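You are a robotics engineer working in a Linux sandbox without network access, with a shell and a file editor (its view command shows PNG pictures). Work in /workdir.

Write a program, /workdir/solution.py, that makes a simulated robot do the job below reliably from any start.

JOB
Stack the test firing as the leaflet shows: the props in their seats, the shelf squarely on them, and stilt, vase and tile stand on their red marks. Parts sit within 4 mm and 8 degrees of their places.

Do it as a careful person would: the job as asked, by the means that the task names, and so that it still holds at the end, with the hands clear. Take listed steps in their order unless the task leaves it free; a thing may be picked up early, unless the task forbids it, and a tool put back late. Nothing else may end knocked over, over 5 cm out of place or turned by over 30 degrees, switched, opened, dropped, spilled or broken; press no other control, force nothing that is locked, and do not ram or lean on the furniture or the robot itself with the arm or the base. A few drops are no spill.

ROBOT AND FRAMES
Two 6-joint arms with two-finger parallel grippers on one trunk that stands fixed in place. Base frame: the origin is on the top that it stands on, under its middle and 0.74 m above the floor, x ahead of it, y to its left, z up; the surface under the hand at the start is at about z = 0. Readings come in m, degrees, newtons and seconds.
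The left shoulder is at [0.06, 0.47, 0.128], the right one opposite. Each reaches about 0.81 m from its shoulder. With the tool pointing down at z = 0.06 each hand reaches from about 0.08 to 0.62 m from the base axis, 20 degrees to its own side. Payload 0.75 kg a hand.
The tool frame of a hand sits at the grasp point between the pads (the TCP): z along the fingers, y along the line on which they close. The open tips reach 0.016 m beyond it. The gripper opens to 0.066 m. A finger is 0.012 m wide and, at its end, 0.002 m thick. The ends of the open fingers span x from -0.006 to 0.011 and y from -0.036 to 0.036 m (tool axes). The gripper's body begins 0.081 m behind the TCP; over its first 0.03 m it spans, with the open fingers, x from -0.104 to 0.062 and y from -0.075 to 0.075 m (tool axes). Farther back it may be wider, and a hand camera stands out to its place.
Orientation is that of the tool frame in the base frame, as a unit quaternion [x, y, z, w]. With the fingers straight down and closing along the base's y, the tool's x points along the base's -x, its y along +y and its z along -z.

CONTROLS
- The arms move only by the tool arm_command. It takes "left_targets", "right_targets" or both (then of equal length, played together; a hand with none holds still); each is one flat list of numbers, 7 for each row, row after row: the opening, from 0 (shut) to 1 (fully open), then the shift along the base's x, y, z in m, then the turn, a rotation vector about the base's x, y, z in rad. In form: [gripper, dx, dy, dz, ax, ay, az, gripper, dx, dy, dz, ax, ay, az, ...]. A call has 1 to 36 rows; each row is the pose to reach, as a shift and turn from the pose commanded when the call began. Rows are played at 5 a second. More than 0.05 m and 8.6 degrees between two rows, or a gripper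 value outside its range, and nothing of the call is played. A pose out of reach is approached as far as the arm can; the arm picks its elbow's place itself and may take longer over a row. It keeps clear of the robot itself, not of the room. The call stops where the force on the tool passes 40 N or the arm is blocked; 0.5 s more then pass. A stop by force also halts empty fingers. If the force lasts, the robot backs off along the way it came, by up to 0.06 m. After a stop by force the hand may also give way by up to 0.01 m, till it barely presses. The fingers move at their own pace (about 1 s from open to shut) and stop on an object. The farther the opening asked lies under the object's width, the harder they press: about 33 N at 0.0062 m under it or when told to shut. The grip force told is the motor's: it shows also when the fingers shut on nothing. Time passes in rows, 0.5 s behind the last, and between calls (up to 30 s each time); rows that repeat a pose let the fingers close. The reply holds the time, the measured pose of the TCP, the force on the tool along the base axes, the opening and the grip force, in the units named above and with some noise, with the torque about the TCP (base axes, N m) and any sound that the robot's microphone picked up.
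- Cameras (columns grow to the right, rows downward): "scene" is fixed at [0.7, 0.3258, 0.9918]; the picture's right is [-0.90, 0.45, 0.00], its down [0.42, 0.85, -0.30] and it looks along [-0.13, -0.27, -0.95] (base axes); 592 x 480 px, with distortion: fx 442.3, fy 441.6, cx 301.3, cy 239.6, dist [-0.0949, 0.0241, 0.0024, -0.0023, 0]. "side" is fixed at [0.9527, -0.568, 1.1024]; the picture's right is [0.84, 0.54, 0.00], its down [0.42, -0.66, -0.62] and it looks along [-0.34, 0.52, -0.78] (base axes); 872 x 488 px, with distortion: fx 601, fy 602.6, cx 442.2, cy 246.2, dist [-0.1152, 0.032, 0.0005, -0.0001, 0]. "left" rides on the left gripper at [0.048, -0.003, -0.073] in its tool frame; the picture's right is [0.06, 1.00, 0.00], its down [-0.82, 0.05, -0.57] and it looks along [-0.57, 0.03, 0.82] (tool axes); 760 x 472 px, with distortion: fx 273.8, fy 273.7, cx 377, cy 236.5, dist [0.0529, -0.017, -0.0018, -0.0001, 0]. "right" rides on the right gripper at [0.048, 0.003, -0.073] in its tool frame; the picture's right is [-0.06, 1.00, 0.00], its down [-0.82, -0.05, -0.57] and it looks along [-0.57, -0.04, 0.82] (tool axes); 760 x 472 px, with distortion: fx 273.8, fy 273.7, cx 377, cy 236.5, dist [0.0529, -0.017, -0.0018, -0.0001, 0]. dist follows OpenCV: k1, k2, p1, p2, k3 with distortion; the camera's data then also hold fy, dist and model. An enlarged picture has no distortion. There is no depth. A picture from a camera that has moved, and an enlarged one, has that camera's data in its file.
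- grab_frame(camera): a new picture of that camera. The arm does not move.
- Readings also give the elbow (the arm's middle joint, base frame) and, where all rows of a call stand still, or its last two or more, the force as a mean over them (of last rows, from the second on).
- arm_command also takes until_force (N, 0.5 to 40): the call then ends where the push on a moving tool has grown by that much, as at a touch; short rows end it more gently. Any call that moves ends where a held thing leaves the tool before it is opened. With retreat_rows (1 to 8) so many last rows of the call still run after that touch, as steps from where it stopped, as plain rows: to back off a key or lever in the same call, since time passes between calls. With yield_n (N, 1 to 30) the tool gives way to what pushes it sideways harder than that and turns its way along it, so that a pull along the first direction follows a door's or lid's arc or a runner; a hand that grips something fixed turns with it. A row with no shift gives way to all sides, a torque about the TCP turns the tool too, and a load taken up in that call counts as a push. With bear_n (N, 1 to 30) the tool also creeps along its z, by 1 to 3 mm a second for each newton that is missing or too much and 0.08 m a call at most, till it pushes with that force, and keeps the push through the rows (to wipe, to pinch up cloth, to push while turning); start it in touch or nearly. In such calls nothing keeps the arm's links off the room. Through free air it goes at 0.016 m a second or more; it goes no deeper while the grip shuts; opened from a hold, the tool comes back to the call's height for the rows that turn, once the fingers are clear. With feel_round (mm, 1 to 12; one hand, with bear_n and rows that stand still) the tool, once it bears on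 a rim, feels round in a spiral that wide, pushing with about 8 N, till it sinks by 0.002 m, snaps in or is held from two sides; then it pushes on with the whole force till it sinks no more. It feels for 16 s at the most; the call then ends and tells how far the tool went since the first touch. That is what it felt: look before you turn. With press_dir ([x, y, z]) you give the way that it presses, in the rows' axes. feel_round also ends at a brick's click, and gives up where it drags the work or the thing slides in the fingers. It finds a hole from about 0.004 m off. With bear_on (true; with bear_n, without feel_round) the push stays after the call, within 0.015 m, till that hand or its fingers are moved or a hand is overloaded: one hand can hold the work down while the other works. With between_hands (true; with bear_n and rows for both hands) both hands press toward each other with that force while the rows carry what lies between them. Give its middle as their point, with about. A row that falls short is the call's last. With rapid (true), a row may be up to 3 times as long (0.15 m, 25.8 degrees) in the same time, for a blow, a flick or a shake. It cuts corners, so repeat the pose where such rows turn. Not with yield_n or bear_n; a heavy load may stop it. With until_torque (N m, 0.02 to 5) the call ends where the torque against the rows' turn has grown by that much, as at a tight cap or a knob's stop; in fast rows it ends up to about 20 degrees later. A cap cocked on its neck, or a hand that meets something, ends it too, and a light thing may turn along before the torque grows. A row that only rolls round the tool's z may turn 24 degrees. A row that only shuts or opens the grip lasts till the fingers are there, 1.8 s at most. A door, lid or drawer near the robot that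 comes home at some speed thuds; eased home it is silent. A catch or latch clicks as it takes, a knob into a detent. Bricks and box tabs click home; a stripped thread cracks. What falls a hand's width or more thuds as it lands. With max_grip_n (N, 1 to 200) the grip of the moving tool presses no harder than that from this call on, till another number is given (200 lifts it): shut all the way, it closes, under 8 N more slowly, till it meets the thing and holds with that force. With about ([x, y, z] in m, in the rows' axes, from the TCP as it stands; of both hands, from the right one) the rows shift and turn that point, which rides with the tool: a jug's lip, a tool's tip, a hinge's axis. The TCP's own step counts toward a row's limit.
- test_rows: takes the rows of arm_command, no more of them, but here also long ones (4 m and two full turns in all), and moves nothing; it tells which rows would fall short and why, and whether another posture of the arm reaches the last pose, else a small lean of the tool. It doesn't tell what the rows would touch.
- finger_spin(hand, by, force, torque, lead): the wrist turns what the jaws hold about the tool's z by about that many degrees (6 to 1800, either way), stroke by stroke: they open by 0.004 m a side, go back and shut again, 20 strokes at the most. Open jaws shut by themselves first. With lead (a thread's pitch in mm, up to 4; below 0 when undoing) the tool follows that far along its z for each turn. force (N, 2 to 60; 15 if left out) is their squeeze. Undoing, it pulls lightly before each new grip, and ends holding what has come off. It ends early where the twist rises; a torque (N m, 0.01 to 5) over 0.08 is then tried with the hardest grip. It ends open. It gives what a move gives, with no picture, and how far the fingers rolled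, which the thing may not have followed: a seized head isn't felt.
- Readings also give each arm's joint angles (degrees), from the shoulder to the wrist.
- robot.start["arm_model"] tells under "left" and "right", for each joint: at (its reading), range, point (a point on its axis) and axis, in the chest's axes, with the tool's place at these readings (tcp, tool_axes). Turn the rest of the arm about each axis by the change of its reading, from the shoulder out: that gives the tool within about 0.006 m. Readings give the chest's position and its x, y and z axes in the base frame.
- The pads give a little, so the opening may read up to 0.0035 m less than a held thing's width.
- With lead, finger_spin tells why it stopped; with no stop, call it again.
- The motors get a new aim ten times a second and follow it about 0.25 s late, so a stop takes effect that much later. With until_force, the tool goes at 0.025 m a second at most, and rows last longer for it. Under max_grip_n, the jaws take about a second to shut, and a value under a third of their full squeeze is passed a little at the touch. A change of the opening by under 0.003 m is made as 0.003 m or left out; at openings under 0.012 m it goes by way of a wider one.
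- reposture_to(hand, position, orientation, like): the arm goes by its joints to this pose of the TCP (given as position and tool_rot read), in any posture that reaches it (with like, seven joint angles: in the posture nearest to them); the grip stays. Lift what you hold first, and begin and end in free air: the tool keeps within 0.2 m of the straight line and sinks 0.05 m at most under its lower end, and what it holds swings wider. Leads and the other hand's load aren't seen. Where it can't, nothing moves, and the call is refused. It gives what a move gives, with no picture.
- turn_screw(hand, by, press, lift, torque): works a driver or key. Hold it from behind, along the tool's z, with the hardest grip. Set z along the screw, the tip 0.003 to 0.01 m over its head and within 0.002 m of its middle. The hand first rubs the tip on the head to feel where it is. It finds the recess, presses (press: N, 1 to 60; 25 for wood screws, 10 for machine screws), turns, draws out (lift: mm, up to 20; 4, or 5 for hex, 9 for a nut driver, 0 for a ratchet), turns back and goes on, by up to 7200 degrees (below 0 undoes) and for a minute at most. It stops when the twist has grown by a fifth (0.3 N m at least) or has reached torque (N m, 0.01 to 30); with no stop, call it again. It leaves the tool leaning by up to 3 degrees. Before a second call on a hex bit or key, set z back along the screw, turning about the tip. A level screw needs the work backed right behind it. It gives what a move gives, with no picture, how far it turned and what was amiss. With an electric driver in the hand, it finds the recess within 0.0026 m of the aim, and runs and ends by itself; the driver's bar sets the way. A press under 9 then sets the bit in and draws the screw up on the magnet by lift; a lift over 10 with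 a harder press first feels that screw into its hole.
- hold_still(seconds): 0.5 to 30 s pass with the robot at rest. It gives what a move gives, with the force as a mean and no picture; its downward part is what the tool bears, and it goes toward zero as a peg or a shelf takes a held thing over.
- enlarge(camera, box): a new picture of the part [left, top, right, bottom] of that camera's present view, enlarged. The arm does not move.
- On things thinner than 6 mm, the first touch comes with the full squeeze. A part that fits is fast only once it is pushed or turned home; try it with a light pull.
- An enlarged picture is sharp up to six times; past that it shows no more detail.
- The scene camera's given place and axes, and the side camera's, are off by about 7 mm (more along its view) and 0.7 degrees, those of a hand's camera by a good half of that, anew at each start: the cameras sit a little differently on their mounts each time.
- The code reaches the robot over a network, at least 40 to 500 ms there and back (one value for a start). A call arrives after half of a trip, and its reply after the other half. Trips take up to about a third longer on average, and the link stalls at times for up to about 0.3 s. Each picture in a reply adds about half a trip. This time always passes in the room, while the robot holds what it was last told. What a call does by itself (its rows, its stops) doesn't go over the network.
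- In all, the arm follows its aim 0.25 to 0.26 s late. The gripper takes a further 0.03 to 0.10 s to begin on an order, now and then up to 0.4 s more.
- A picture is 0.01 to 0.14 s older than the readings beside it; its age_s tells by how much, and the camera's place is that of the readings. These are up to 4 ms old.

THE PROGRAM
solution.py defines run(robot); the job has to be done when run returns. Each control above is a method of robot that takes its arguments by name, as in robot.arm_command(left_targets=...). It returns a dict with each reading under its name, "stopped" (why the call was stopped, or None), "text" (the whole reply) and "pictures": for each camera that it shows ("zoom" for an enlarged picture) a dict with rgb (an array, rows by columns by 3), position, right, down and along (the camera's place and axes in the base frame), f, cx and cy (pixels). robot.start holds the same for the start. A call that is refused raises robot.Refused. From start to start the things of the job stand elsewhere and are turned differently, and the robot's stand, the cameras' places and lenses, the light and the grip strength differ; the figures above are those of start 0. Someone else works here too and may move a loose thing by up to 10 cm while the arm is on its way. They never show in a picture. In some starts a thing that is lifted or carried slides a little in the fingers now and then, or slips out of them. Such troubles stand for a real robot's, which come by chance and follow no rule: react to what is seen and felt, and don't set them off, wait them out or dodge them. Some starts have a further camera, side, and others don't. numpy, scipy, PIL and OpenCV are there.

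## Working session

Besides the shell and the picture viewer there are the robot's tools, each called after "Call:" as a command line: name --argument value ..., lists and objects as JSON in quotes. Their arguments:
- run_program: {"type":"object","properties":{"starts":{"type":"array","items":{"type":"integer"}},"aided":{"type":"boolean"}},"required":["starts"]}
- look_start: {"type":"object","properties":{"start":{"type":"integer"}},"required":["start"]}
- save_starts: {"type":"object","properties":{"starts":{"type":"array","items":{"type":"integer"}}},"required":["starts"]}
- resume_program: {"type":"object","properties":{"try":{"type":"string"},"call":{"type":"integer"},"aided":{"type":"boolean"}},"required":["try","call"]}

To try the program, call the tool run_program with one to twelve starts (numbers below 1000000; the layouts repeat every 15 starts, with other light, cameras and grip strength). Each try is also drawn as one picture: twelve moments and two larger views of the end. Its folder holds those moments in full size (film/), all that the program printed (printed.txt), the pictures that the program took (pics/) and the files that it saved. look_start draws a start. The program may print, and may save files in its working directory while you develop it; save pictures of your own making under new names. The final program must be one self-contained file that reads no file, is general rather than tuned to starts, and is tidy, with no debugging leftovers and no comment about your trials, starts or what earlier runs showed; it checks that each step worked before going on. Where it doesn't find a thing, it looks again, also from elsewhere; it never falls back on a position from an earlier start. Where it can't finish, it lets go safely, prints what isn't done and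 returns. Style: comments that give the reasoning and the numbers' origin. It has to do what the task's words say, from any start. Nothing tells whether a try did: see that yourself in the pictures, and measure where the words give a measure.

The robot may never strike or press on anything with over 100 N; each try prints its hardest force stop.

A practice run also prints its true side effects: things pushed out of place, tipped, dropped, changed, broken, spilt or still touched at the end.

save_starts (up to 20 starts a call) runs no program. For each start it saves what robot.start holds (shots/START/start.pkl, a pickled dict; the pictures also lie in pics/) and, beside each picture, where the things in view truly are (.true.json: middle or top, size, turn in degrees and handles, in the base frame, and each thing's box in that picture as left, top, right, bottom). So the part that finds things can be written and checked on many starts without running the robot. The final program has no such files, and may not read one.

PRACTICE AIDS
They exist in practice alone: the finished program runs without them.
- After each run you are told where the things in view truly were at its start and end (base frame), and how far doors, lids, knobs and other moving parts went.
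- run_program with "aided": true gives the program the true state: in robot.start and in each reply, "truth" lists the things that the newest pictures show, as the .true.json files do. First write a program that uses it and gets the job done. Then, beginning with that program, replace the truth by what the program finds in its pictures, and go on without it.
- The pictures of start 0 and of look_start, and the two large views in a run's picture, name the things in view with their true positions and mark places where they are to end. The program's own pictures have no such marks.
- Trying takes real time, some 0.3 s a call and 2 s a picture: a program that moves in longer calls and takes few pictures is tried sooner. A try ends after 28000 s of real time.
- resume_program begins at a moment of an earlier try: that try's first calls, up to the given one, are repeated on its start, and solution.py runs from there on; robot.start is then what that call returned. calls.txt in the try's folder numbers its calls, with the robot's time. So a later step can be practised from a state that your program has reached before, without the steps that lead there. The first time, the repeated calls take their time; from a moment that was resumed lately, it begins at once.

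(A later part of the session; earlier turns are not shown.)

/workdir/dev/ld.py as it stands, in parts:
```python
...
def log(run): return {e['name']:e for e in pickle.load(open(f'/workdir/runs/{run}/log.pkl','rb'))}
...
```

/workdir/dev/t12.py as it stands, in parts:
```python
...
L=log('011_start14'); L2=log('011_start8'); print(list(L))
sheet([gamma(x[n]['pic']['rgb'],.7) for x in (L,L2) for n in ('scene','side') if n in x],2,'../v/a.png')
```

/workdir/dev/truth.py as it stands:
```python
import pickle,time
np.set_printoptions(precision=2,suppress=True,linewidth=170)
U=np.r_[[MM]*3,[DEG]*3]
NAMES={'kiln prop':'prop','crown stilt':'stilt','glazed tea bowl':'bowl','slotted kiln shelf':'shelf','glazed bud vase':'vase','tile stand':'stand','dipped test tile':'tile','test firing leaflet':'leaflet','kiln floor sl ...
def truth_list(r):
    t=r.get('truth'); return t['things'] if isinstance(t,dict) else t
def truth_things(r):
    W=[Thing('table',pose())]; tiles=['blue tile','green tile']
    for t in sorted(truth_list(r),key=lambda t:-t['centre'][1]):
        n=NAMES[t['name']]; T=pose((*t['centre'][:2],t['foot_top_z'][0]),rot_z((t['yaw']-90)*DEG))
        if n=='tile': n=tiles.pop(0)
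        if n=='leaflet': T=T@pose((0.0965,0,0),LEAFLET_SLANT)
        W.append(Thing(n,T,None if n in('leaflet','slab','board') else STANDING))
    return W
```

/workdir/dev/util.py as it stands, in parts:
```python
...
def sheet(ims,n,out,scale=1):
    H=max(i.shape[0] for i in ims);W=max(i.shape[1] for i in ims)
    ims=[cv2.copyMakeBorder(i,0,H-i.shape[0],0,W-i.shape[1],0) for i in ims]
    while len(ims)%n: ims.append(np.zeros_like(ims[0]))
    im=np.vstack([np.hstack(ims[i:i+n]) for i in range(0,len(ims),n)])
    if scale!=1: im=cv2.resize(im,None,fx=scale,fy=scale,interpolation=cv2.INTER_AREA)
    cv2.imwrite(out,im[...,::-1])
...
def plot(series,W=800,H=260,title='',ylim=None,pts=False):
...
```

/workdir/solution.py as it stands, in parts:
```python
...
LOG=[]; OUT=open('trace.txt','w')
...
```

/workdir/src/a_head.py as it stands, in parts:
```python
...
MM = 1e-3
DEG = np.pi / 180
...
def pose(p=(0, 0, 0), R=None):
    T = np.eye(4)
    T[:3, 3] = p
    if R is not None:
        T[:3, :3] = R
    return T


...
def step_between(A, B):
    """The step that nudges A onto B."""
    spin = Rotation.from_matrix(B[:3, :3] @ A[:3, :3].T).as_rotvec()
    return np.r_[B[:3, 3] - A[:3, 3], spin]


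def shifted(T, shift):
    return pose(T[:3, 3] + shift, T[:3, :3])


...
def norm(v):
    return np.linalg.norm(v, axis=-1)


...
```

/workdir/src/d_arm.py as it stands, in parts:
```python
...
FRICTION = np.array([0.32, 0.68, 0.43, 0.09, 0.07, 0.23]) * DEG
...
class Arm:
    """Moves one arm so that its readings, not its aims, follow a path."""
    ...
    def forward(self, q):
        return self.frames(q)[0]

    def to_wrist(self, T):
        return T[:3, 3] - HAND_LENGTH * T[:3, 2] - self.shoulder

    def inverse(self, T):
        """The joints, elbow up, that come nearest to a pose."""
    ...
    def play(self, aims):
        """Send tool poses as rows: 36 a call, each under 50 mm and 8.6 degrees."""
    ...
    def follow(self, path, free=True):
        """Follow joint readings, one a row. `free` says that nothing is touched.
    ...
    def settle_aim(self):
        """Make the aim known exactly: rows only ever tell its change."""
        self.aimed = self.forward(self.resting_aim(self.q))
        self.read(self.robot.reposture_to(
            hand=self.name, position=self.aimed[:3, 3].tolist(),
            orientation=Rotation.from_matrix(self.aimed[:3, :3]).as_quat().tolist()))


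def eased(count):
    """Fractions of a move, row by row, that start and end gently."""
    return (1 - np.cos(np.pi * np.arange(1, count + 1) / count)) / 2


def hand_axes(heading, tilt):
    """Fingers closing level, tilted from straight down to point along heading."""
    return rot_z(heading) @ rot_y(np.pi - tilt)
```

View /workdir/v/a.png

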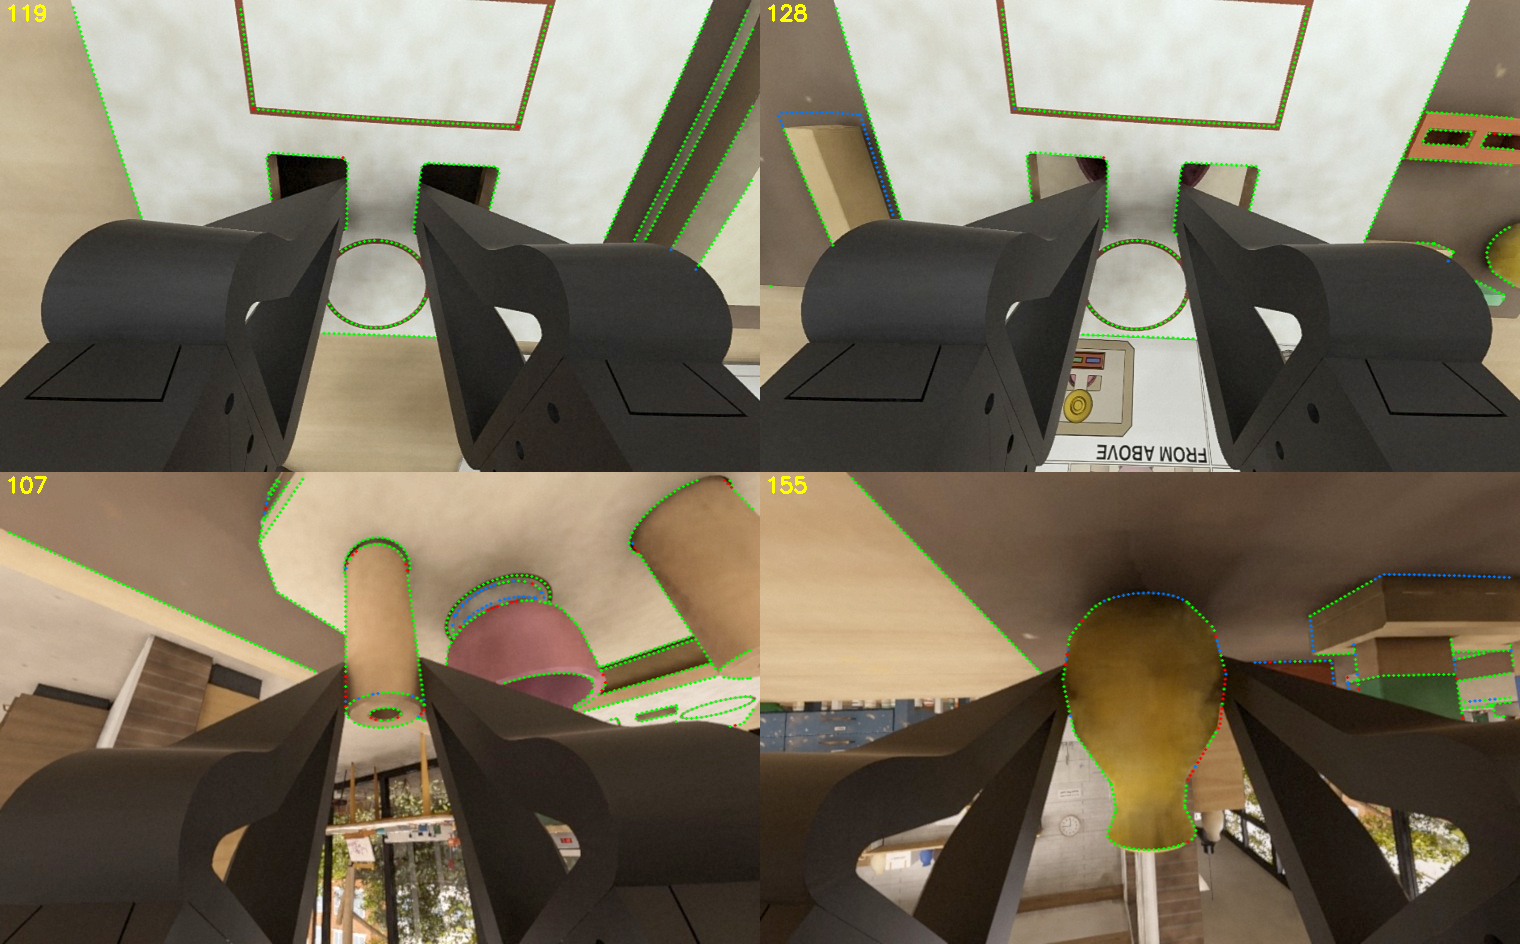

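```bash
cd /workdir; cat > dev/e8.py <<'E'
import pickle
def run(robot):
    rng=np.random.default_rng(1); LOG=[]
    arms={n:Arm(robot,n) for n in('left','right')}
    rd=Arm.read
    def read(s,r): s.last=r; rd(s,r)
    Arm.read=read
    def jmove(a,T):
        q1=a.inverse(T); q0=a.q; d=step_between(a.told,T)
        n=int(np.ceil(1.6*max(norm(d[:3])/0.03,np.abs(q1-q0).sum()/(8*DEG))))+2
        a.follow([q0+(q1-q0)*f for f in eased(n)])
    for n,a in arms.items():
        jmove(a,pose((0.33,-a.side*0.55,0.24),hand_axes(0,0))); a.settle_aim()
    a=arms['left']; jmove(a,pose((0.48,0.13,0.15),hand_axes(-20*DEG,15*DEG)))
    c0=a.inverse(a.aimed)
    def cmd(cs,tag):
        a.play([a.forward(c) for c in cs]); r=a.last
        LOG.append(dict(tag=tag,c=np.array(cs),q=a.q.copy(),jr=np.delete(r['left_joint angles'],2)*DEG,F=r['left_wrist_force'],M=r['left_moment'],t=r['time']))
    x=0
    for d,n in ((1,20),(-1,35),(1,35),(-1,20)):
        for k in range(n): x+=d*0.07*DEG; cmd([c0+x],'stair')
    for k in range(8):
        cmd([c0+(-1)**k*1.2*DEG],'jump'); 
        for i in range(3): cmd([c0+(-1)**k*1.2*DEG],'hold')
    for k in range(24):
        c=c0+rng.normal(0,0.3*DEG,6)
        cmd([c+FRICTION*m*(-1)**i for i,m in enumerate(np.linspace(1.8,0.6,12))]+[c],'dither1') if k%2 else cmd([c+FRICTION*m*(-1)**(i//2) for i,m in enumerate(np.linspace(1.6,0.6,20))]+[c],'dither2')
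    pickle.dump(LOG,open('log.pkl','wb'))
E
cat src/a_head.py src/d_arm.py dev/e8.py > solution.py
```

```text
(no output)
```

Call:
run_program --starts '[0]'

```text
start 0: the program ran to its end; ended at 241 s after 174 calls; force stops 0; side effects: none; picture: runs/020_start0/film.png
truly, at the start (base frame, m): kiln prop middle [0.54, -0.205, 0.044], turned 90.0 degrees; kiln prop middle [0.528, -0.143, 0.044], turned 90.0 degrees; kiln prop middle [0.54, -0.081, 0.044], turned 90.0 degrees; crown stilt middle [0.54, 0.25, 0.019], turned 90.0 degrees; glazed tea bowl middle [0.54, 0.345, 0.03], turned 90.0 degrees; slotted kiln shelf middle [0.4, 0.325, 0.047], turned 90.0 degrees; glazed bud vase middle [0.385, -0.2, 0.047], turned 90.0 degrees; tile stand middle [0.457, -0.11, 0.021], turned 90.0 degrees; dipped test tile middle [0.37, -0.06, 0.042], turned 90.0 degrees; dipped test tile middle [0.37, -0.12, 0.042], turned 90.0 degrees; test firing leaflet middle [0.181, 0.025, 0.133], turned 89.0 degrees; kiln floor slab middle [0.435, 0.09, 0.027], turned 90.0 degrees; kiln ware board middle [0.455, 0.09, 0.021], turned 90.0 degrees
truly, at the end (base frame, m): kiln prop middle [0.54, -0.205, 0.044], turned 90.0 degrees; kiln prop middle [0.528, -0.143, 0.044], turned 90.0 degrees; kiln prop middle [0.54, -0.081, 0.044], turned 90.0 degrees; crown stilt middle [0.54, 0.25, 0.019], turned 90.0 degrees; glazed tea bowl middle [0.54, 0.345, 0.03], turned 90.0 degrees; slotted kiln shelf middle [0.4, 0.325, 0.047], turned 90.0 degrees; glazed bud vase middle [0.385, -0.2, 0.047], turned 90.0 degrees; tile stand middle [0.457, -0.11, 0.021], turned 90.0 degrees; dipped test tile middle [0.37, -0.06, 0.042], turned 90.0 degrees; dipped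 test tile middle [0.37, -0.12, 0.042], turned 90.0 degrees; kiln floor slab middle [0.435, 0.09, 0.027], turned 90.0 degrees; kiln ware board middle [0.455, 0.09, 0.021], turned 90.0 degrees; test firing leaflet middle [0.181, 0.025, 0.133], turned 89.0 degrees
```

```bash
cd /workdir/dev; cat > t13.py <<'E'
exec(open('ld.py').read())
L=pickle.load(open(sorted(glob.glob('../runs/*/log.pkl'))[-1],'rb'))
S=[l for l in L if l['tag']=='stair']; c=np.array([l['c'][-1] for l in S])/DEG; q=np.array([l['q'] for l in S])/DEG; jr=np.array([l['jr'] for l in S])/DEG
ims=[plot([(c[:,j]-c[0,j],q[:,j]-c[0,j]),(c[:,j]-c[0,j],jr[:,j]-c[0,j])],W=520,H=380,title=f'joint {j+1}') for j in range(6)]
sheet(ims,3,'../v/a.png')
for l in L:
    if l['tag'] in('jump','hold') and L.index(l)<126: print(l['tag'],(l['q']-l['c'][-1])/DEG,l['F'])
for t in('dither1','dither2'):
    e=np.array([l['q']-l['c'][-1] for l in L if l['tag']==t])/DEG; print(t,e.mean(0),e.std(0))
E
python t13.py
```

```text
jump [-0.31  0.65  0.68 -0.08 -0.64 -0.27] [1.7, -2.5, 2.0]
hold [-0.22  0.63  0.89 -0.08 -0.55 -0.04] [0.1, -1.5, -0.1]Traceback (most recent call last):
  File "/workdir/dev/t13.py", line 7, in <module>
    if l['tag'] in('jump','hold') and L.index(l)<126: print(l['tag'],(l['q']-l['c'][-1])/DEG,l['F'])
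                                      ~~~~~~~^^^
ValueError: The truth value of an array with more than one element is ambiguous. Use a.any() or a.all()
```

View /workdir/v/a.png

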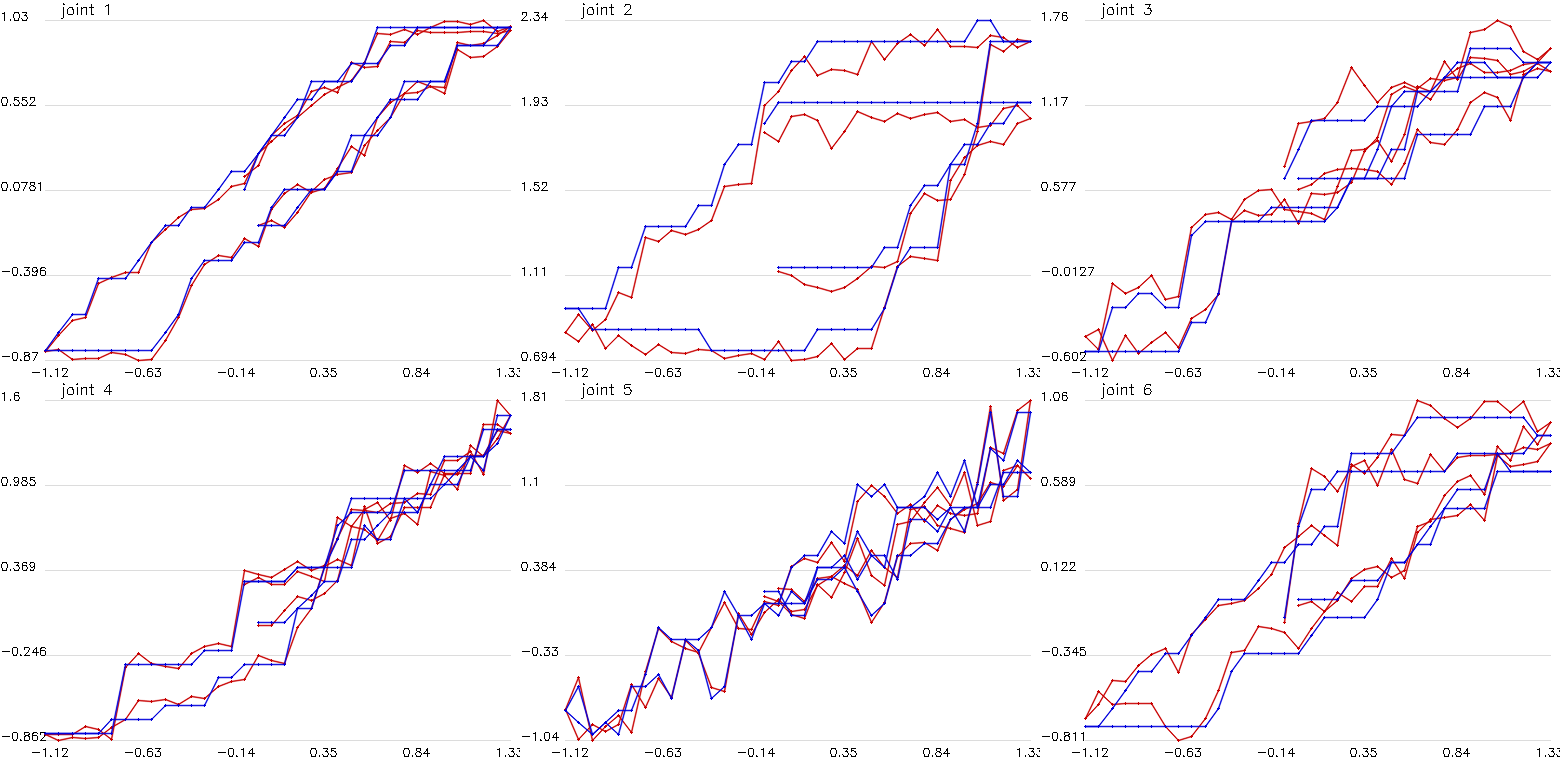

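```bash
cd /workdir/dev; cat > t13.py <<'E'
exec(open('ld.py').read())
L=pickle.load(open(sorted(glob.glob('../runs/*/log.pkl'))[-1],'rb'))
class R: start=_start
a=Arm(R,'left')
for l in L[110:126]: print(l['tag'],(l['jr']-l['c'][-1])/DEG,l['F'],l['M'])
for t in('dither1','dither2'):
    e=np.array([l['jr']-l['c'][-1] for l in L if l['tag']==t])/DEG; print(t,e.mean(0),e.std(0))
    e=np.array([step_between(a.forward(l['c'][-1]),a.forward(l['q'])) for l in L if l['tag']==t])/U; print(t,e.mean(0),e.std(0))
e=np.array([l['jr']-l['c'][-1] for l in L[:110]])[:,4]/DEG; e-=e.mean(); print([round(np.corrcoef(e[k:],e[:-k])[0,1],2) for k in (1,2,3,4)],e.std())
print(L[0]['c']/DEG, norm(a.to_wrist(a.forward(L[0]['c'][0]))))
E
python t13.py; sed -n 60,66p ../runs/020_start0/calls.txt | cut -c1-300
```

```text
jump [-0.24  0.71  0.63 -0.04 -0.52 -0.27] [1.7, -2.5, 2.0] [0.13, 0.01, -0.08]
hold [-0.24  0.71  0.73  0.06 -0.52 -0.27] [0.1, -1.5, -0.1] [0.01, -0.07, -0.07]
hold [-0.24  0.71  0.83  0.06 -0.52 -0.27] [0.6, -0.6, 0.9] [0.01, -0.07, -0.05]
hold [-0.24  0.71  0.83  0.06 -0.52 -0.27] [0.4, -0.4, 1.0] [0.03, -0.05, -0.04]
jump [-0.04  1.91  1.43  0.26  0.18  0.23] [-0.4, -0.8, -2.5] [-0.01, 0.09, 0.06]
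hold [-0.04  1.91  1.43  0.26  0.08  0.23] [0.0, -0.7, -3.3] [0.01, 0.13, 0.1]
hold [-0.04  1.91  1.43  0.26  0.08  0.23] [0.5, -1.0, -2.6] [0.0, 0.13, 0.08]
hold [-0.04  1.81  1.43  0.26  0.08  0.23] [1.2, -0.7, -2.3] [0.0, 0.12, 0.09]
jump [-0.24  0.01  0.53 -0.24 -0.02 -0.37] [1.2, 0.1, 1.9] [0.01, -0.1, -0.09]
hold [-0.24  0.11  0.53 -0.04  0.28 -0.37] [-0.9, 0.2, 1.5] [0.04, -0.1, -0.06]
hold [-0.24  0.11  0.53 -0.04  0.28 -0.37] [-0.3, 1.4, 1.3] [-0.02, -0.11, -0.07]
hold [-0.24  0.11  0.63 -0.04  0.28 -0.37] [-1.6, 1.5, 2.2] [-0.01, -0.08, -0.04]
jump [ 0.06  1.71  1.63  0.16 -0.02  0.33] [0.4, -0.8, -3.9] [0.04, 0.12, 0.13]
hold [ 0.06  1.71  1.43  0.06 -0.02  0.33] [-0.1, -0.6, -2.6] [-0.02, 0.06, 0.1]
hold [ 0.06  1.71  1.43  0.06 -0.02  0.33] [-0.7, -0.8, -3.0] [-0.05, 0.08, 0.11]
hold [ 0.06  1.61  1.43  0.06 -0.02  0.33] [-0.7, 0.1, -2.4] [-0.04, 0.06, 0.13]
dither1 [ 0.05  1.28  0.65  0.12  0.02 -0.09] [0.12 0.19 0.21 0.12 0.19 0.15]
dither1 [ -1.94   0.86 -15.71   1.16   1.49  -0.09] [0.74 0.98 1.59 0.24 0.2  0.11]
dither2 [-0.02  1.28  0.56  0.03  0.02 -0.09] [0.07 0.09 0.13 0.1  0.15 0.14]
dither2 [ -1.23   1.31 -15.33   1.17   1.37  -0.05] [0.69 0.79 0.74 0.16 0.16 0.12]
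[np.float64(0.48), np.float64(0.28), np.float64(0.33), np.float64(0.26)] 0.22559791995407077
[[40.91 26.96 66.14 -5.59 71.49 22.04]] 0.5379029106917231
60 72.9 s arm_command
61 73.7 s arm_command
62 74.5 s arm_command
63 75.2 s arm_command
64 76.0 s arm_command
65 76.8 s arm_command
66 77.6 s arm_command
```

```bash
cd /workdir; awk '/PUT call 176/,/CARRY shelf/' runs/019_start0/trace.txt | sed 's/ t[0-9]* . sh [0-9.]*/ /; s/corr.*cpu [0-9.]* |//; s/LOW.*//; s/yaw [-0-9.]* //; s/slide \[\([^ ]* [^ ]* [^ ]*\) [^]]*\] miss \[\([^ ]* [^ ]* [^ ]*\) [^]]*\]/slide \1 miss \2/' | cut -c1-150 | head -90
```

```text
 PUT call 176
 travel right [58.78 44.74 45.95 1.22 62.6 -2.17] miss [-3.4 2.43 -1.88 -0.03 0.31 0.13] w 24.6 F [2.1 3.5 -0.4]
 look#76   prop 124 0.88 p [383.82 93.02 56.16] lean 0.5 est-true [-0.95 0.2 0.16] tilt 1 dg [0.05 -0.05 0.24 0.07 0.19 -0.03] 
 slide 3.73 -3.34 3.82 miss 2. -2.11 -8.15 F [8.6 13. 1.2]
 look#77   prop 122 0.87 p [389.13 87.69 51.61] lean 0.6 est-true [-0.68 -0.07 -0.39] tilt 1 dg [-0.05 0.03 0.04 -0.04 -0.03 0.02] 
 slide -1.48 1.85 8.36 miss 1.55 0.73 0.09 F [5.3 8.5 0.5]
 look#78   prop 124 0.90 p [389.52 90.64 60.19] lean 0.2 est-true [-0.54 -0.46 0.19] tilt 0 dg [0.03 -0. -0.02 -0.01 -0. 0.01] 
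 slide -1.41 -0.46 -14.18 miss -1.53 0.17 1.37 F [-0.6 -1. -2. ]
 look#79   prop 121 0.86 p [386.77 89.97 46.93] lean 0.2 est-true [-0.23 0.06 -0.07] tilt 1 dg [0.06 -0.01 -0.04 0.02 0.06 -0.01] 
 slide 1.22 -0.14 -0.93 miss 1.92 -1.89 -1.34 F [1. -0.7 -2.4]
 look#80   prop 119 0.83 p [389.71 87.72 44.69] lean 0.4 est-true [-0.29 -0.08 -0.31] tilt 1 dg [0.14 -0.01 -0.09 0.01 0.11 -0. ] 
 slide -1.71 1.9 1.29 miss -0.02 0.48 0.48 F [5.8 9.7 0.6]
 look#81   prop 121 0.84 p [387.85 91.13 46.61] lean 0.4 est-true [-0.15 -0.09 -0.39] tilt 0 dg [-0.21 0.05 0.14 -0.05 -0.18 0.03] 
 slide 0.14 -0.73 -0.59 miss -0.44 -0.72 0.75 F [-3.7 -5.2 -3.2]
 look#82   prop 118 0.84 p [387.51 88.48 46.45] lean 0.4 est-true [-0.47 -0.28 -0.55] tilt 1 dg [0.06 -0.06 -0.07 0.06 0.04 -0.04] 
 slide 0.45 1.07 -0.47 miss 0.15 -0.09 5.25 F [-3.5 -5. -1.4]
 look#83   prop 124 0.86 p [388.39 90.32 51.58] lean 0.2 est-true [-0.73 0.28 -0.42] tilt 0 dg [-0.06 0.01 0.06 -0.02 -0.05 0.01] 
 slide -0.16 -0.24 -5.57 miss -0.42 -0.08 -0.4 F [0.9 1. -0.9]
 look#84   prop 117 0.85 p [387.52 89.76 45.4 ] lean 0.2 est-true [-0.37 -0.21 -0.6 ] tilt 0 dg [0.2 0.01 -0.11 -0.03 0.2 0.02] 
 slide 0.28 0.19 -8.91 miss 0.07 0.59 4.23 F [1.1 2.4 -0.5]
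 look#85   prop 120 0.75 p [387.52 89.37 39.89] lean 1.8 est-true [0.01 -0.77 -1.13] tilt 0 dg [1.51 0.03 -0.15 -0.03 2. 0.02] 
 slide -0.45 -1. 6.03 miss 0.56 0.32 0.94 F [4.4 7.6 0.2]
 look#86   prop 124 0.77 p [389.45 92. 47.5 ] lean 2.1 est-true [-0.14 0.01 -0.52] tilt 2 dg [-1.34 0.01 0.11 -0.03 -1.63 0.01] 
 slide -0.34 -0.15 -1.35 miss -1.04 -1.45 4.56 F [-5.2 -8.6 -3.5]
 look#87   prop 122 0.81 p [387. 88.71 50.28] lean 0.4 est-true [-0.1 -0.51 0.28] tilt 0 dg [-0.11 -0.03 -0.02 0.05 -0.21 -0.03] 
 slide 1.19 1.71 -4.26 miss 0.82 0.59 0.7 F [5. 8.4 1.4]
 look#88   prop 121 0.88 p [388.97 90.76 46.96] lean 0.3 est-true [-0.12 -0.35 -0.05] tilt 0 dg [0. -0.03 0.02 0.03 0.03 -0.02] 
 slide -0.8 -0.55 -0.94 miss -0.1 -0.53 -1.18 F [3.1 5.2 -0.3]
 look#89   prop 119 0.83 p [387.73 89.25 44.89] lean 0.2 est-true [-0.24 -0.65 -0.11] tilt 1 dg [0.18 0.03 -0.16 -0.04 0.11 0.02] 
 slide 0.22 0.57 1.1 miss 0.37 -0.78 -2.94 F [6.5 11.4 -0.2]
 look#90   prop 120 0.83 p [388.62 89.18 42.81] lean 0.2 est-true [-0.48 -0.75 -0.19] tilt 0 dg [0.05 -0.03 -0.05 0.04 0.05 -0.03] 
 slide -0.43 0.69 3.19 miss 0.15 -0.68 -2.7 F [1.3 4.3 -1.8]
 look#91   prop 120 0.83 p [388.14 88.84 43.54] lean 0.3 est-true [0.19 0.01 -0.46] tilt 0 dg [0.06 0.03 -0.01 -0.04 0.06 0.02] 
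 slide -0.23 0.85 2.45 miss 0.42 1.22 2.15 F [1.5 2.4 -0.9]
 slide -0.42 -1.22 -11.65 miss 0.68 0.13 4.52 F [-3.1 -5.3 -0.9]
 look#92   prop 120 0.81 p [388.73 90.37 40.81] lean 0.2 est-true [-0.37 -0.68 -0.19] tilt 0 dg [0.07 -0. -0.02 -0.01 0.14 0. ] 
 slide -0.54 -0.27 5.2 miss 0.38 0.58 1.86 F [-1.2 -1.9 -0.8]
 look#93   prop 122 0.86 p [388.83 90.77 47.86] lean 0.2 est-true [-0.23 -0.34 -0.14] tilt 0 dg [-0.14 0.01 0.13 -0.01 -0.1 0. ] 
 slide -0.72 -0.55 -1.84 miss -0.06 -0.52 1.2 F [-4.5 -6. -3.8]
 look#94   prop 122 0.87 p [387.48 89.29 47.24] lean 0.2 est-true [-0.41 0.36 0.24] tilt 1 dg [-0.05 0.03 -0.05 -0.03 -0.09 0.02] 
 slide 0.31 0.58 -1.25 miss 0.86 -0.87 1.8 F [-0.6 -2.6 -0.6]
 look#95   prop 122 0.84 p [389.04 88.95 47.51] lean 0.3 est-true [-0.07 0.07 -0.49] tilt 1 dg [0.03 -0.01 0.01 0.01 0.04 -0. ] 
 slide -0.83 0.83 -1.52 miss 0.44 -0.24 0.34 F [4.9 5.7 1.1]
 look#96   prop 123 0.86 p [388.8 90.09 46.74] lean 0.1 est-true [-0.27 0.05 -0.26] tilt 0 dg [0.03 -0.01 -0.01 -0. 0.01 0. ] 
 slide -0.67 -0.01 -10.23 miss 0.16 0.21 1.97 F [-0.5 -1.5 -1.2]
 look#97   prop 103 0.82 p [388.17 90.02 37.98] lean 0.0 est-true [0.18 0.01 -0.02] tilt 0 dg [-0. 0.02 -0.03 -0.02 -0.03 0.01] 
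 fingers 43 -> 43.5 moved [0. -0.5 0.1 -0.12 -0.07 0.07] F [-0.5 -1. -1. ]
 slide -8.79 -15.15 30.3 miss 0.65 0.29 0.21 F [4.5 8.5 2. ]
 look#98   prop 83 0.78 p [388.1 89.88 37.71] lean 0.5 est-true [-0.06 -0.33 -0.29] tilt 0 
CARRY prop right cost 0.5 tilt 30 w 25 call 224 t 348
 fingers 43 -> 43.5 moved [-0.1 -0.1 0.1 0. 0. 0. ] F [2.5 5.6 1.3]
 travel right [35.5 22.93 86.99 -23.06 49.8 47.39] miss [0.04 0.06 0.02 0.18 -0.27 -0.51] w 43.5 F [3.6 3. -1. ]
 look#99   prop 97 0.98 p [541.09 -205.81 12.01] lean 0.0 est-true [1.08 -0.82 0.01] tilt 0 
 slide 10.69 0.71 -22.1 miss 0.01 0.04 1.42 F [1.3 1.9 0. ]
 look#100   prop 113 0.97 p [541.18 -205.72 12.01] lean 0.0 est-true [1.17 -0.73 0.01] tilt 0 
 slide 5.75 -0.35 -11.98 miss 0.21 0.39 0.94 F [-1.3 -1.6 -0.9]
 look#101   prop 124 0.96 p [541.33 -205.85 12.01] lean 0.0 est-true [1.32 -0.86 0.01] tilt 0 
 fingers 0 -> 24.6 moved [0. 0.2 0.5 -0.08 -0. -0.14] F [-2.1 -1.8 0. ]
 look#102   prop 125 0.89 p [540.24 -206.68 12.54] lean 1.1 est-true [1.15 -1.05 0.54] tilt 1 dg [0.68 -0.96 -0.97 0.98 -0.11 -0.56] 
 slide 0. 0. 22. miss 0.01 0.55 1.7 F [2.2 1.9 -0.4]
 look#103   prop 125 0.90 p [540.47 -205.75 36.36] lean 1.0 est-true [0.31 -1.21 0.35] tilt 1 dg [0.04 -0.03 0.02 0.04 0.08 -0.02] 
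 PUT call 235
 travel right [49.12 44.93 45.59 1.6 62.15 -1.73] miss [-0.52 0.77 0.62 0.31 0.04 0.63] w 24.6 F [2.8 3.6 0.2]
 look#104   prop 125 0.86 p [475.59 29.43 59.01] lean 0.1 est-true [-0.4 0.38 0.01] tilt 1 dg [0.06 0.04 0.18 -0.03 0.08 0.02] 
 slide 1.37 -1.31 -13.01 miss 2.32 -1.08 3.03 F [-8. -9.3 -2.6]
 look#105   prop 125 0.92 p [479.38 26.68 49.45] lean 0.2 est-true [-0.59 -0.2 -0.55] tilt 1 dg [0.06 -0. 0.02 0. 0.11 0. ] 
 slide -2.43 1.08 -3.45 miss 1.11 1.88 4.02 F [5.2 5.3 2. ]
 look#106   prop 125 0.86 p [478.13 30.36 49.5 ] lean 0.4 est-true [0.06 0.14 0.5 ] tilt 0 dg [0. 0.03 -0.04 -0.05 -0.05 0.03] 
 slide -1. -1.94 -3.48 miss 0.01 -0.02 -3.45 F [6.4 7.9 0.6]
 look#107   prop 125 0.85 p [477.03 27.61 42.55] lean 0.3 est-true [0.08 -0.23 0.54] tilt 1 dg [0.14 -0.01 -0.06 0.02 0.17 -0.01] 
 slide -0.13 0.07 3.45 miss 0.03 0.41 -2.52 F [7. 8.7 0.6]
 look#108   prop 126 0.86 p [476.74 28.12 43.61] lean 0.2 est-true [-0.15 0.16 0.61] tilt 1 dg [0.12 0.04 -0.13 -0.06 0.07 0.04] 
 slide 0.05 -0.2 2.38 miss 0.14 -0.28 -3.78 F [5.6 7.2 -0.2]
 look#109   prop 125 0.83 p [477.19 27.51 42.27] lean 0.2 est-true [-0.82 -0.37 0.27] tilt 0 dg [-0.11 -0.03 0.1 0.06 -0.08 -0.03] 
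 slide -0.17 0.25 3.72 miss -0.1 -0.87 -1.91 F [5. 6.2 0. ]
 look#110   prop 126 0.88 p [476.72 27.01 44.08] lean 0.3 est-true [-0.23 0.16 0.08] tilt 0 dg [0.21 -0. -0.15 0. 0.17 0. ] 
 slide 0.18 0.71 1.92 miss -0.02 0.36 4.31 F [4. 4.9 0.1]
 slide 0.02 -0.36 -13.81 miss -0.19 -0.35 1.96 F [-4.4 -4.4 -0.7]
 look#111   prop 122 0.78 p [477.13 28.32 38.36] lean 0.6 est-true [0.08 0.01 0.35] tilt 1 dg [-0.53 0.1 0.39 -0.1 -0.38 0.05] 
 fingers 43 -> 42.6 moved [-0.3 -0.7 -0.5 -0.07 0.09 0.11] F [-2.2 -1.9 0.1]
 slide -11.01 -13.9 30.18 miss -0.12 -0.28 0.04 F [1.7 0.9 -1. ]
 look#112   prop 96 0.81 p [477.47 28.56 38.35] lean 1.0 est-true [-0.01 0.25 0.34] tilt 0 
CARRY shelf left cost 0.0 tilt -10 w 24 call 255 t 394
```

```bash
cd /workdir; python - <<'E'
s=open('dev/e8.py').read()
a=s.index("    x=0\n"); b=s.index("    pickle.dump")
s=s[:a]+'''    for name,T in (('near',pose((0.40,0.22,0.15),hand_axes(-30*DEG,15*DEG))),('far',pose((0.52,0.04,0.15),hand_axes(-42*DEG,17*DEG)))):
        jmove(a,T); c0=a.inverse(a.aimed); print(name,norm(a.to_wrist(a.aimed)),c0/DEG)
        D=np.array([1,1.5,-1.5,1,1,1])*DEG
        for k in range(30): s=(-1)**k; cmd([c0+s*D*f for f in (-.5,0,.5,1)],name+'_a%d'%s)
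        for k in range(30): s=(-1)**k; cmd([c0+s*D*f for f in (-.5,0,.5,1,1,1,1)],name+'_b%d'%s)
        cmd([c0],'x')
        for amp in (0,0.02,0.1,0.3,1):
            for k in range(10): cmd([a.inverse(shifted(a.forward(c0),np.array([0,0,amp*MM*(k%2)])))],name+'_t%g'%amp)
'''+s[b:]
open('dev/e9.py','w').write(s)
E
cat src/a_head.py src/d_arm.py dev/e9.py > solution.py
cat > dev/t14.py <<'E'
exec(open('/workdir/dev/ld.py').read())
L=pickle.load(open(sorted(glob.glob('/workdir/runs/*/log.pkl'))[-1],'rb'))
class R: start=_start
a=Arm(R,'left')
for t in dict.fromkeys(l['tag'] for l in L):
    S=[l for l in L if l['tag']==t][1:]
    if not S: continue
    e=np.array([l['jr']-l['c'][-1] for l in S])/DEG
    c=np.array([step_between(a.forward(l['c'][-1]),a.forward(l['q'])) for l in S])/U
    print(t,e.mean(0),e.std(0),c.std(0),np.corrcoef(e[:,[1,2,4]].T+1e-9*np.random.rand(3,len(e)))[np.triu_indices(3,1)])
E
```

```text
(no output)
```

Call:
run_program --starts '[0]'

```text
start 0: the program ran to its end; ended at 331 s after 233 calls; force stops 0; side effects: none; picture: runs/021_start0/film.png
truly, at the start (base frame, m): kiln prop middle [0.54, -0.205, 0.044], turned 90.0 degrees; kiln prop middle [0.528, -0.143, 0.044], turned 90.0 degrees; kiln prop middle [0.54, -0.081, 0.044], turned 90.0 degrees; crown stilt middle [0.54, 0.25, 0.019], turned 90.0 degrees; glazed tea bowl middle [0.54, 0.345, 0.03], turned 90.0 degrees; slotted kiln shelf middle [0.4, 0.325, 0.047], turned 90.0 degrees; glazed bud vase middle [0.385, -0.2, 0.047], turned 90.0 degrees; tile stand middle [0.457, -0.11, 0.021], turned 90.0 degrees; dipped test tile middle [0.37, -0.06, 0.042], turned 90.0 degrees; dipped test tile middle [0.37, -0.12, 0.042], turned 90.0 degrees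; test firing leaflet middle [0.181, 0.025, 0.133], turned 89.0 degrees; kiln floor slab middle [0.435, 0.09, 0.027], turned 90.0 degrees; kiln ware board middle [0.455, 0.09, 0.021], turned 90.0 degrees
truly, at the end (base frame, m): kiln prop middle [0.54, -0.205, 0.044], turned 90.0 degrees; kiln prop middle [0.528, -0.143, 0.044], turned 90.0 degrees; kiln prop middle [0.54, -0.081, 0.044], turned 90.0 degrees; crown stilt middle [0.54, 0.25, 0.019], turned 90.0 degrees; glazed tea bowl middle [0.54, 0.345, 0.03], turned 90.0 degrees; slotted kiln shelf middle [0.4, 0.325, 0.047], turned 90.0 degrees; glazed bud vase middle [0.385, -0.2, 0.047], turned 90.0 degrees; tile stand middle [0.457, -0.11, 0.021], turned 90.0 degrees; dipped test tile middle [0.37, -0.06, 0.042], turned 90.0 degrees; dipped test tile middle [0.37, -0.12, 0.042], turned 90.0 degrees; kiln floor slab middle [0.435, 0.09, 0.027], turned 90.0 degrees; kiln ware board middle [0.455, 0.09, 0.021], turned 90.0 degrees; test firing leaflet middle [0.181, 0.025, 0.133], turned 89.0 degrees
near 0.4307725776354017 [ 37.17295407   3.47602102 100.69658395  -2.23440583  59.42573544
   7.99599157]
far 0.605937381579225 [43.25317731 56.51083524 11.71520704 -0.5051482  92.77658088  1.13998919]
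```

```bash
cd /workdir/dev; python t14.py
```

```text
near_a1 [-0.24  0.31  1.22 -0.05 -0.19 -0.45] [0.12 0.14 0.25 0.09 0.28 0.15] [0.55 0.67 0.73 0.11 0.1  0.09] [-0.73  0.49 -0.92]
near_a-1 [0.3  1.54 0.01 0.16 0.28 0.23] [0.1  0.14 0.21 0.1  0.2  0.18] [0.69 0.72 0.72 0.11 0.12 0.15] [-0.67  0.12 -0.7 ]
near_b1 [-0.25  0.32  1.13 -0.09 -0.05 -0.4 ] [0.09 0.11 0.16 0.13 0.2  0.14] [0.49 0.56 0.7  0.09 0.13 0.07] [-0.49  0.16 -0.84]
near_b-1 [0.28 1.45 0.15 0.18 0.2  0.18] [0.18 0.09 0.13 0.15 0.19 0.2 ] [0.81 0.84 0.45 0.11 0.13 0.07] [-0.56  0.25 -0.75]
x [-0.35 -0.81  6.28 -0.29 -2.98 -0.44] [0. 0. 0. 0. 0. 0.] [0. 0. 0. 0. 0. 0.] [nan nan nan]
near_t0 [-0.08  0.46  0.75 -0.07  0.15 -0.46] [0.03 0.05 0.12 0.   0.2  0.15] [0.19 0.2  0.28 0.05 0.15 0.06] [-0.88  0.79 -0.92]
near_t0.02 [-0.07  0.52  0.48 -0.05  0.37 -0.28] [0.   0.   0.04 0.03 0.   0.03] [0.08 0.18 0.16 0.05 0.01 0.01] [ 0.09 -1.   -0.09]
near_t0.1 [-0.07  0.62  0.36  0.03  0.36 -0.18] [0.   0.03 0.05 0.   0.01 0.03] [0.08 0.12 0.07 0.02 0.05 0.06] [-0.45  0.25 -0.04]
near_t0.3 [ 0.02  0.63  0.33  0.03  0.34 -0.09] [0.03 0.01 0.02 0.   0.03 0.  ] [0.03 0.05 0.16 0.   0.   0.  ] [ 1. -1. -1.]
near_t1 [ 0.03  0.72  0.44  0.03  0.18 -0.09] [0.   0.05 0.09 0.   0.09 0.  ] [0.03 0.03 0.52 0.04 0.03 0.  ] [ 0.69 -0.45 -0.87]
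far_a1 [-0.15 -1.51  5.63 -0.19 -2.51 -0.42] [0.1  0.7  1.73 0.1  0.99 0.11] [0.83 0.53 2.53 0.21 0.16 0.08] [-0.98  0.98 -0.99]
far_a-1 [ 0.25  1.4   1.53  0.18 -0.3   0.35] [0.1  0.85 1.64 0.11 0.95 0.18] [0.79 0.76 4.77 0.29 0.3  0.12] [-0.85  0.82 -0.99]
far_b1 [-0.12 -1.62  6.08 -0.12 -2.67 -0.41] [0.09 0.52 1.71 0.16 0.97 0.09] [0.62 0.67 5.24 0.36 0.24 0.11] [-0.85  0.8  -0.98]
far_b-1 [ 0.24  1.25  1.93  0.22 -0.49  0.3 ] [0.09 0.93 2.09 0.11 1.24 0.18] [0.68 0.69 3.52 0.22 0.25 0.15] [-0.95  0.94 -0.99]
far_t0 [-0.25 -0.77  4.78 -0.18 -1.92 -0.34] [0.   0.16 1.57 0.1  1.06 0.  ] [0.88 0.25 6.7  0.33 0.17 0.03] [-0.97  0.97 -1.  ]
far_t0.02 [-0.2  -0.6   3.31 -0.09 -1.03 -0.34] [0.05 0.07 0.1  0.   0.05 0.  ] [0.1  0.13 0.08 0.02 0.05 0.  ] [-0.91  0.76 -0.84]
far_t0.1 [-0.15  0.18  1.88 -0.06 -0.29 -0.32] [0.   0.16 0.27 0.05 0.14 0.04] [0.06 0.14 0.22 0.05 0.02 0.01] [-0.99  0.97 -0.99]
far_t0.3 [-0.15  0.82  0.92  0.01  0.16 -0.24] [0.   0.05 0.14 0.   0.09 0.  ] [0.14 0.04 0.15 0.03 0.07 0.01] [-0.81  0.8  -0.94]
far_t1 [-0.05  0.98  0.68  0.01  0.3  -0.24] [0.   0.   0.09 0.   0.1  0.  ] [0.24 0.25 0.45 0.08 0.06 0.  ] [-0.95  0.91 -0.88]
numpy/lib/_function_base_impl.py:3057: RuntimeWarning: Degrees of freedom <= 0 for slice
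  c = cov(x, y, rowvar, dtype=dtype)
numpy/lib/_function_base_impl.py:2914: RuntimeWarning: divide by zero encountered in divide
  c *= np.true_divide(1, fact)
numpy/lib/_function_base_impl.py:2914: RuntimeWarning: invalid value encountered in multiply
  c *= np.true_divide(1, fact)
```

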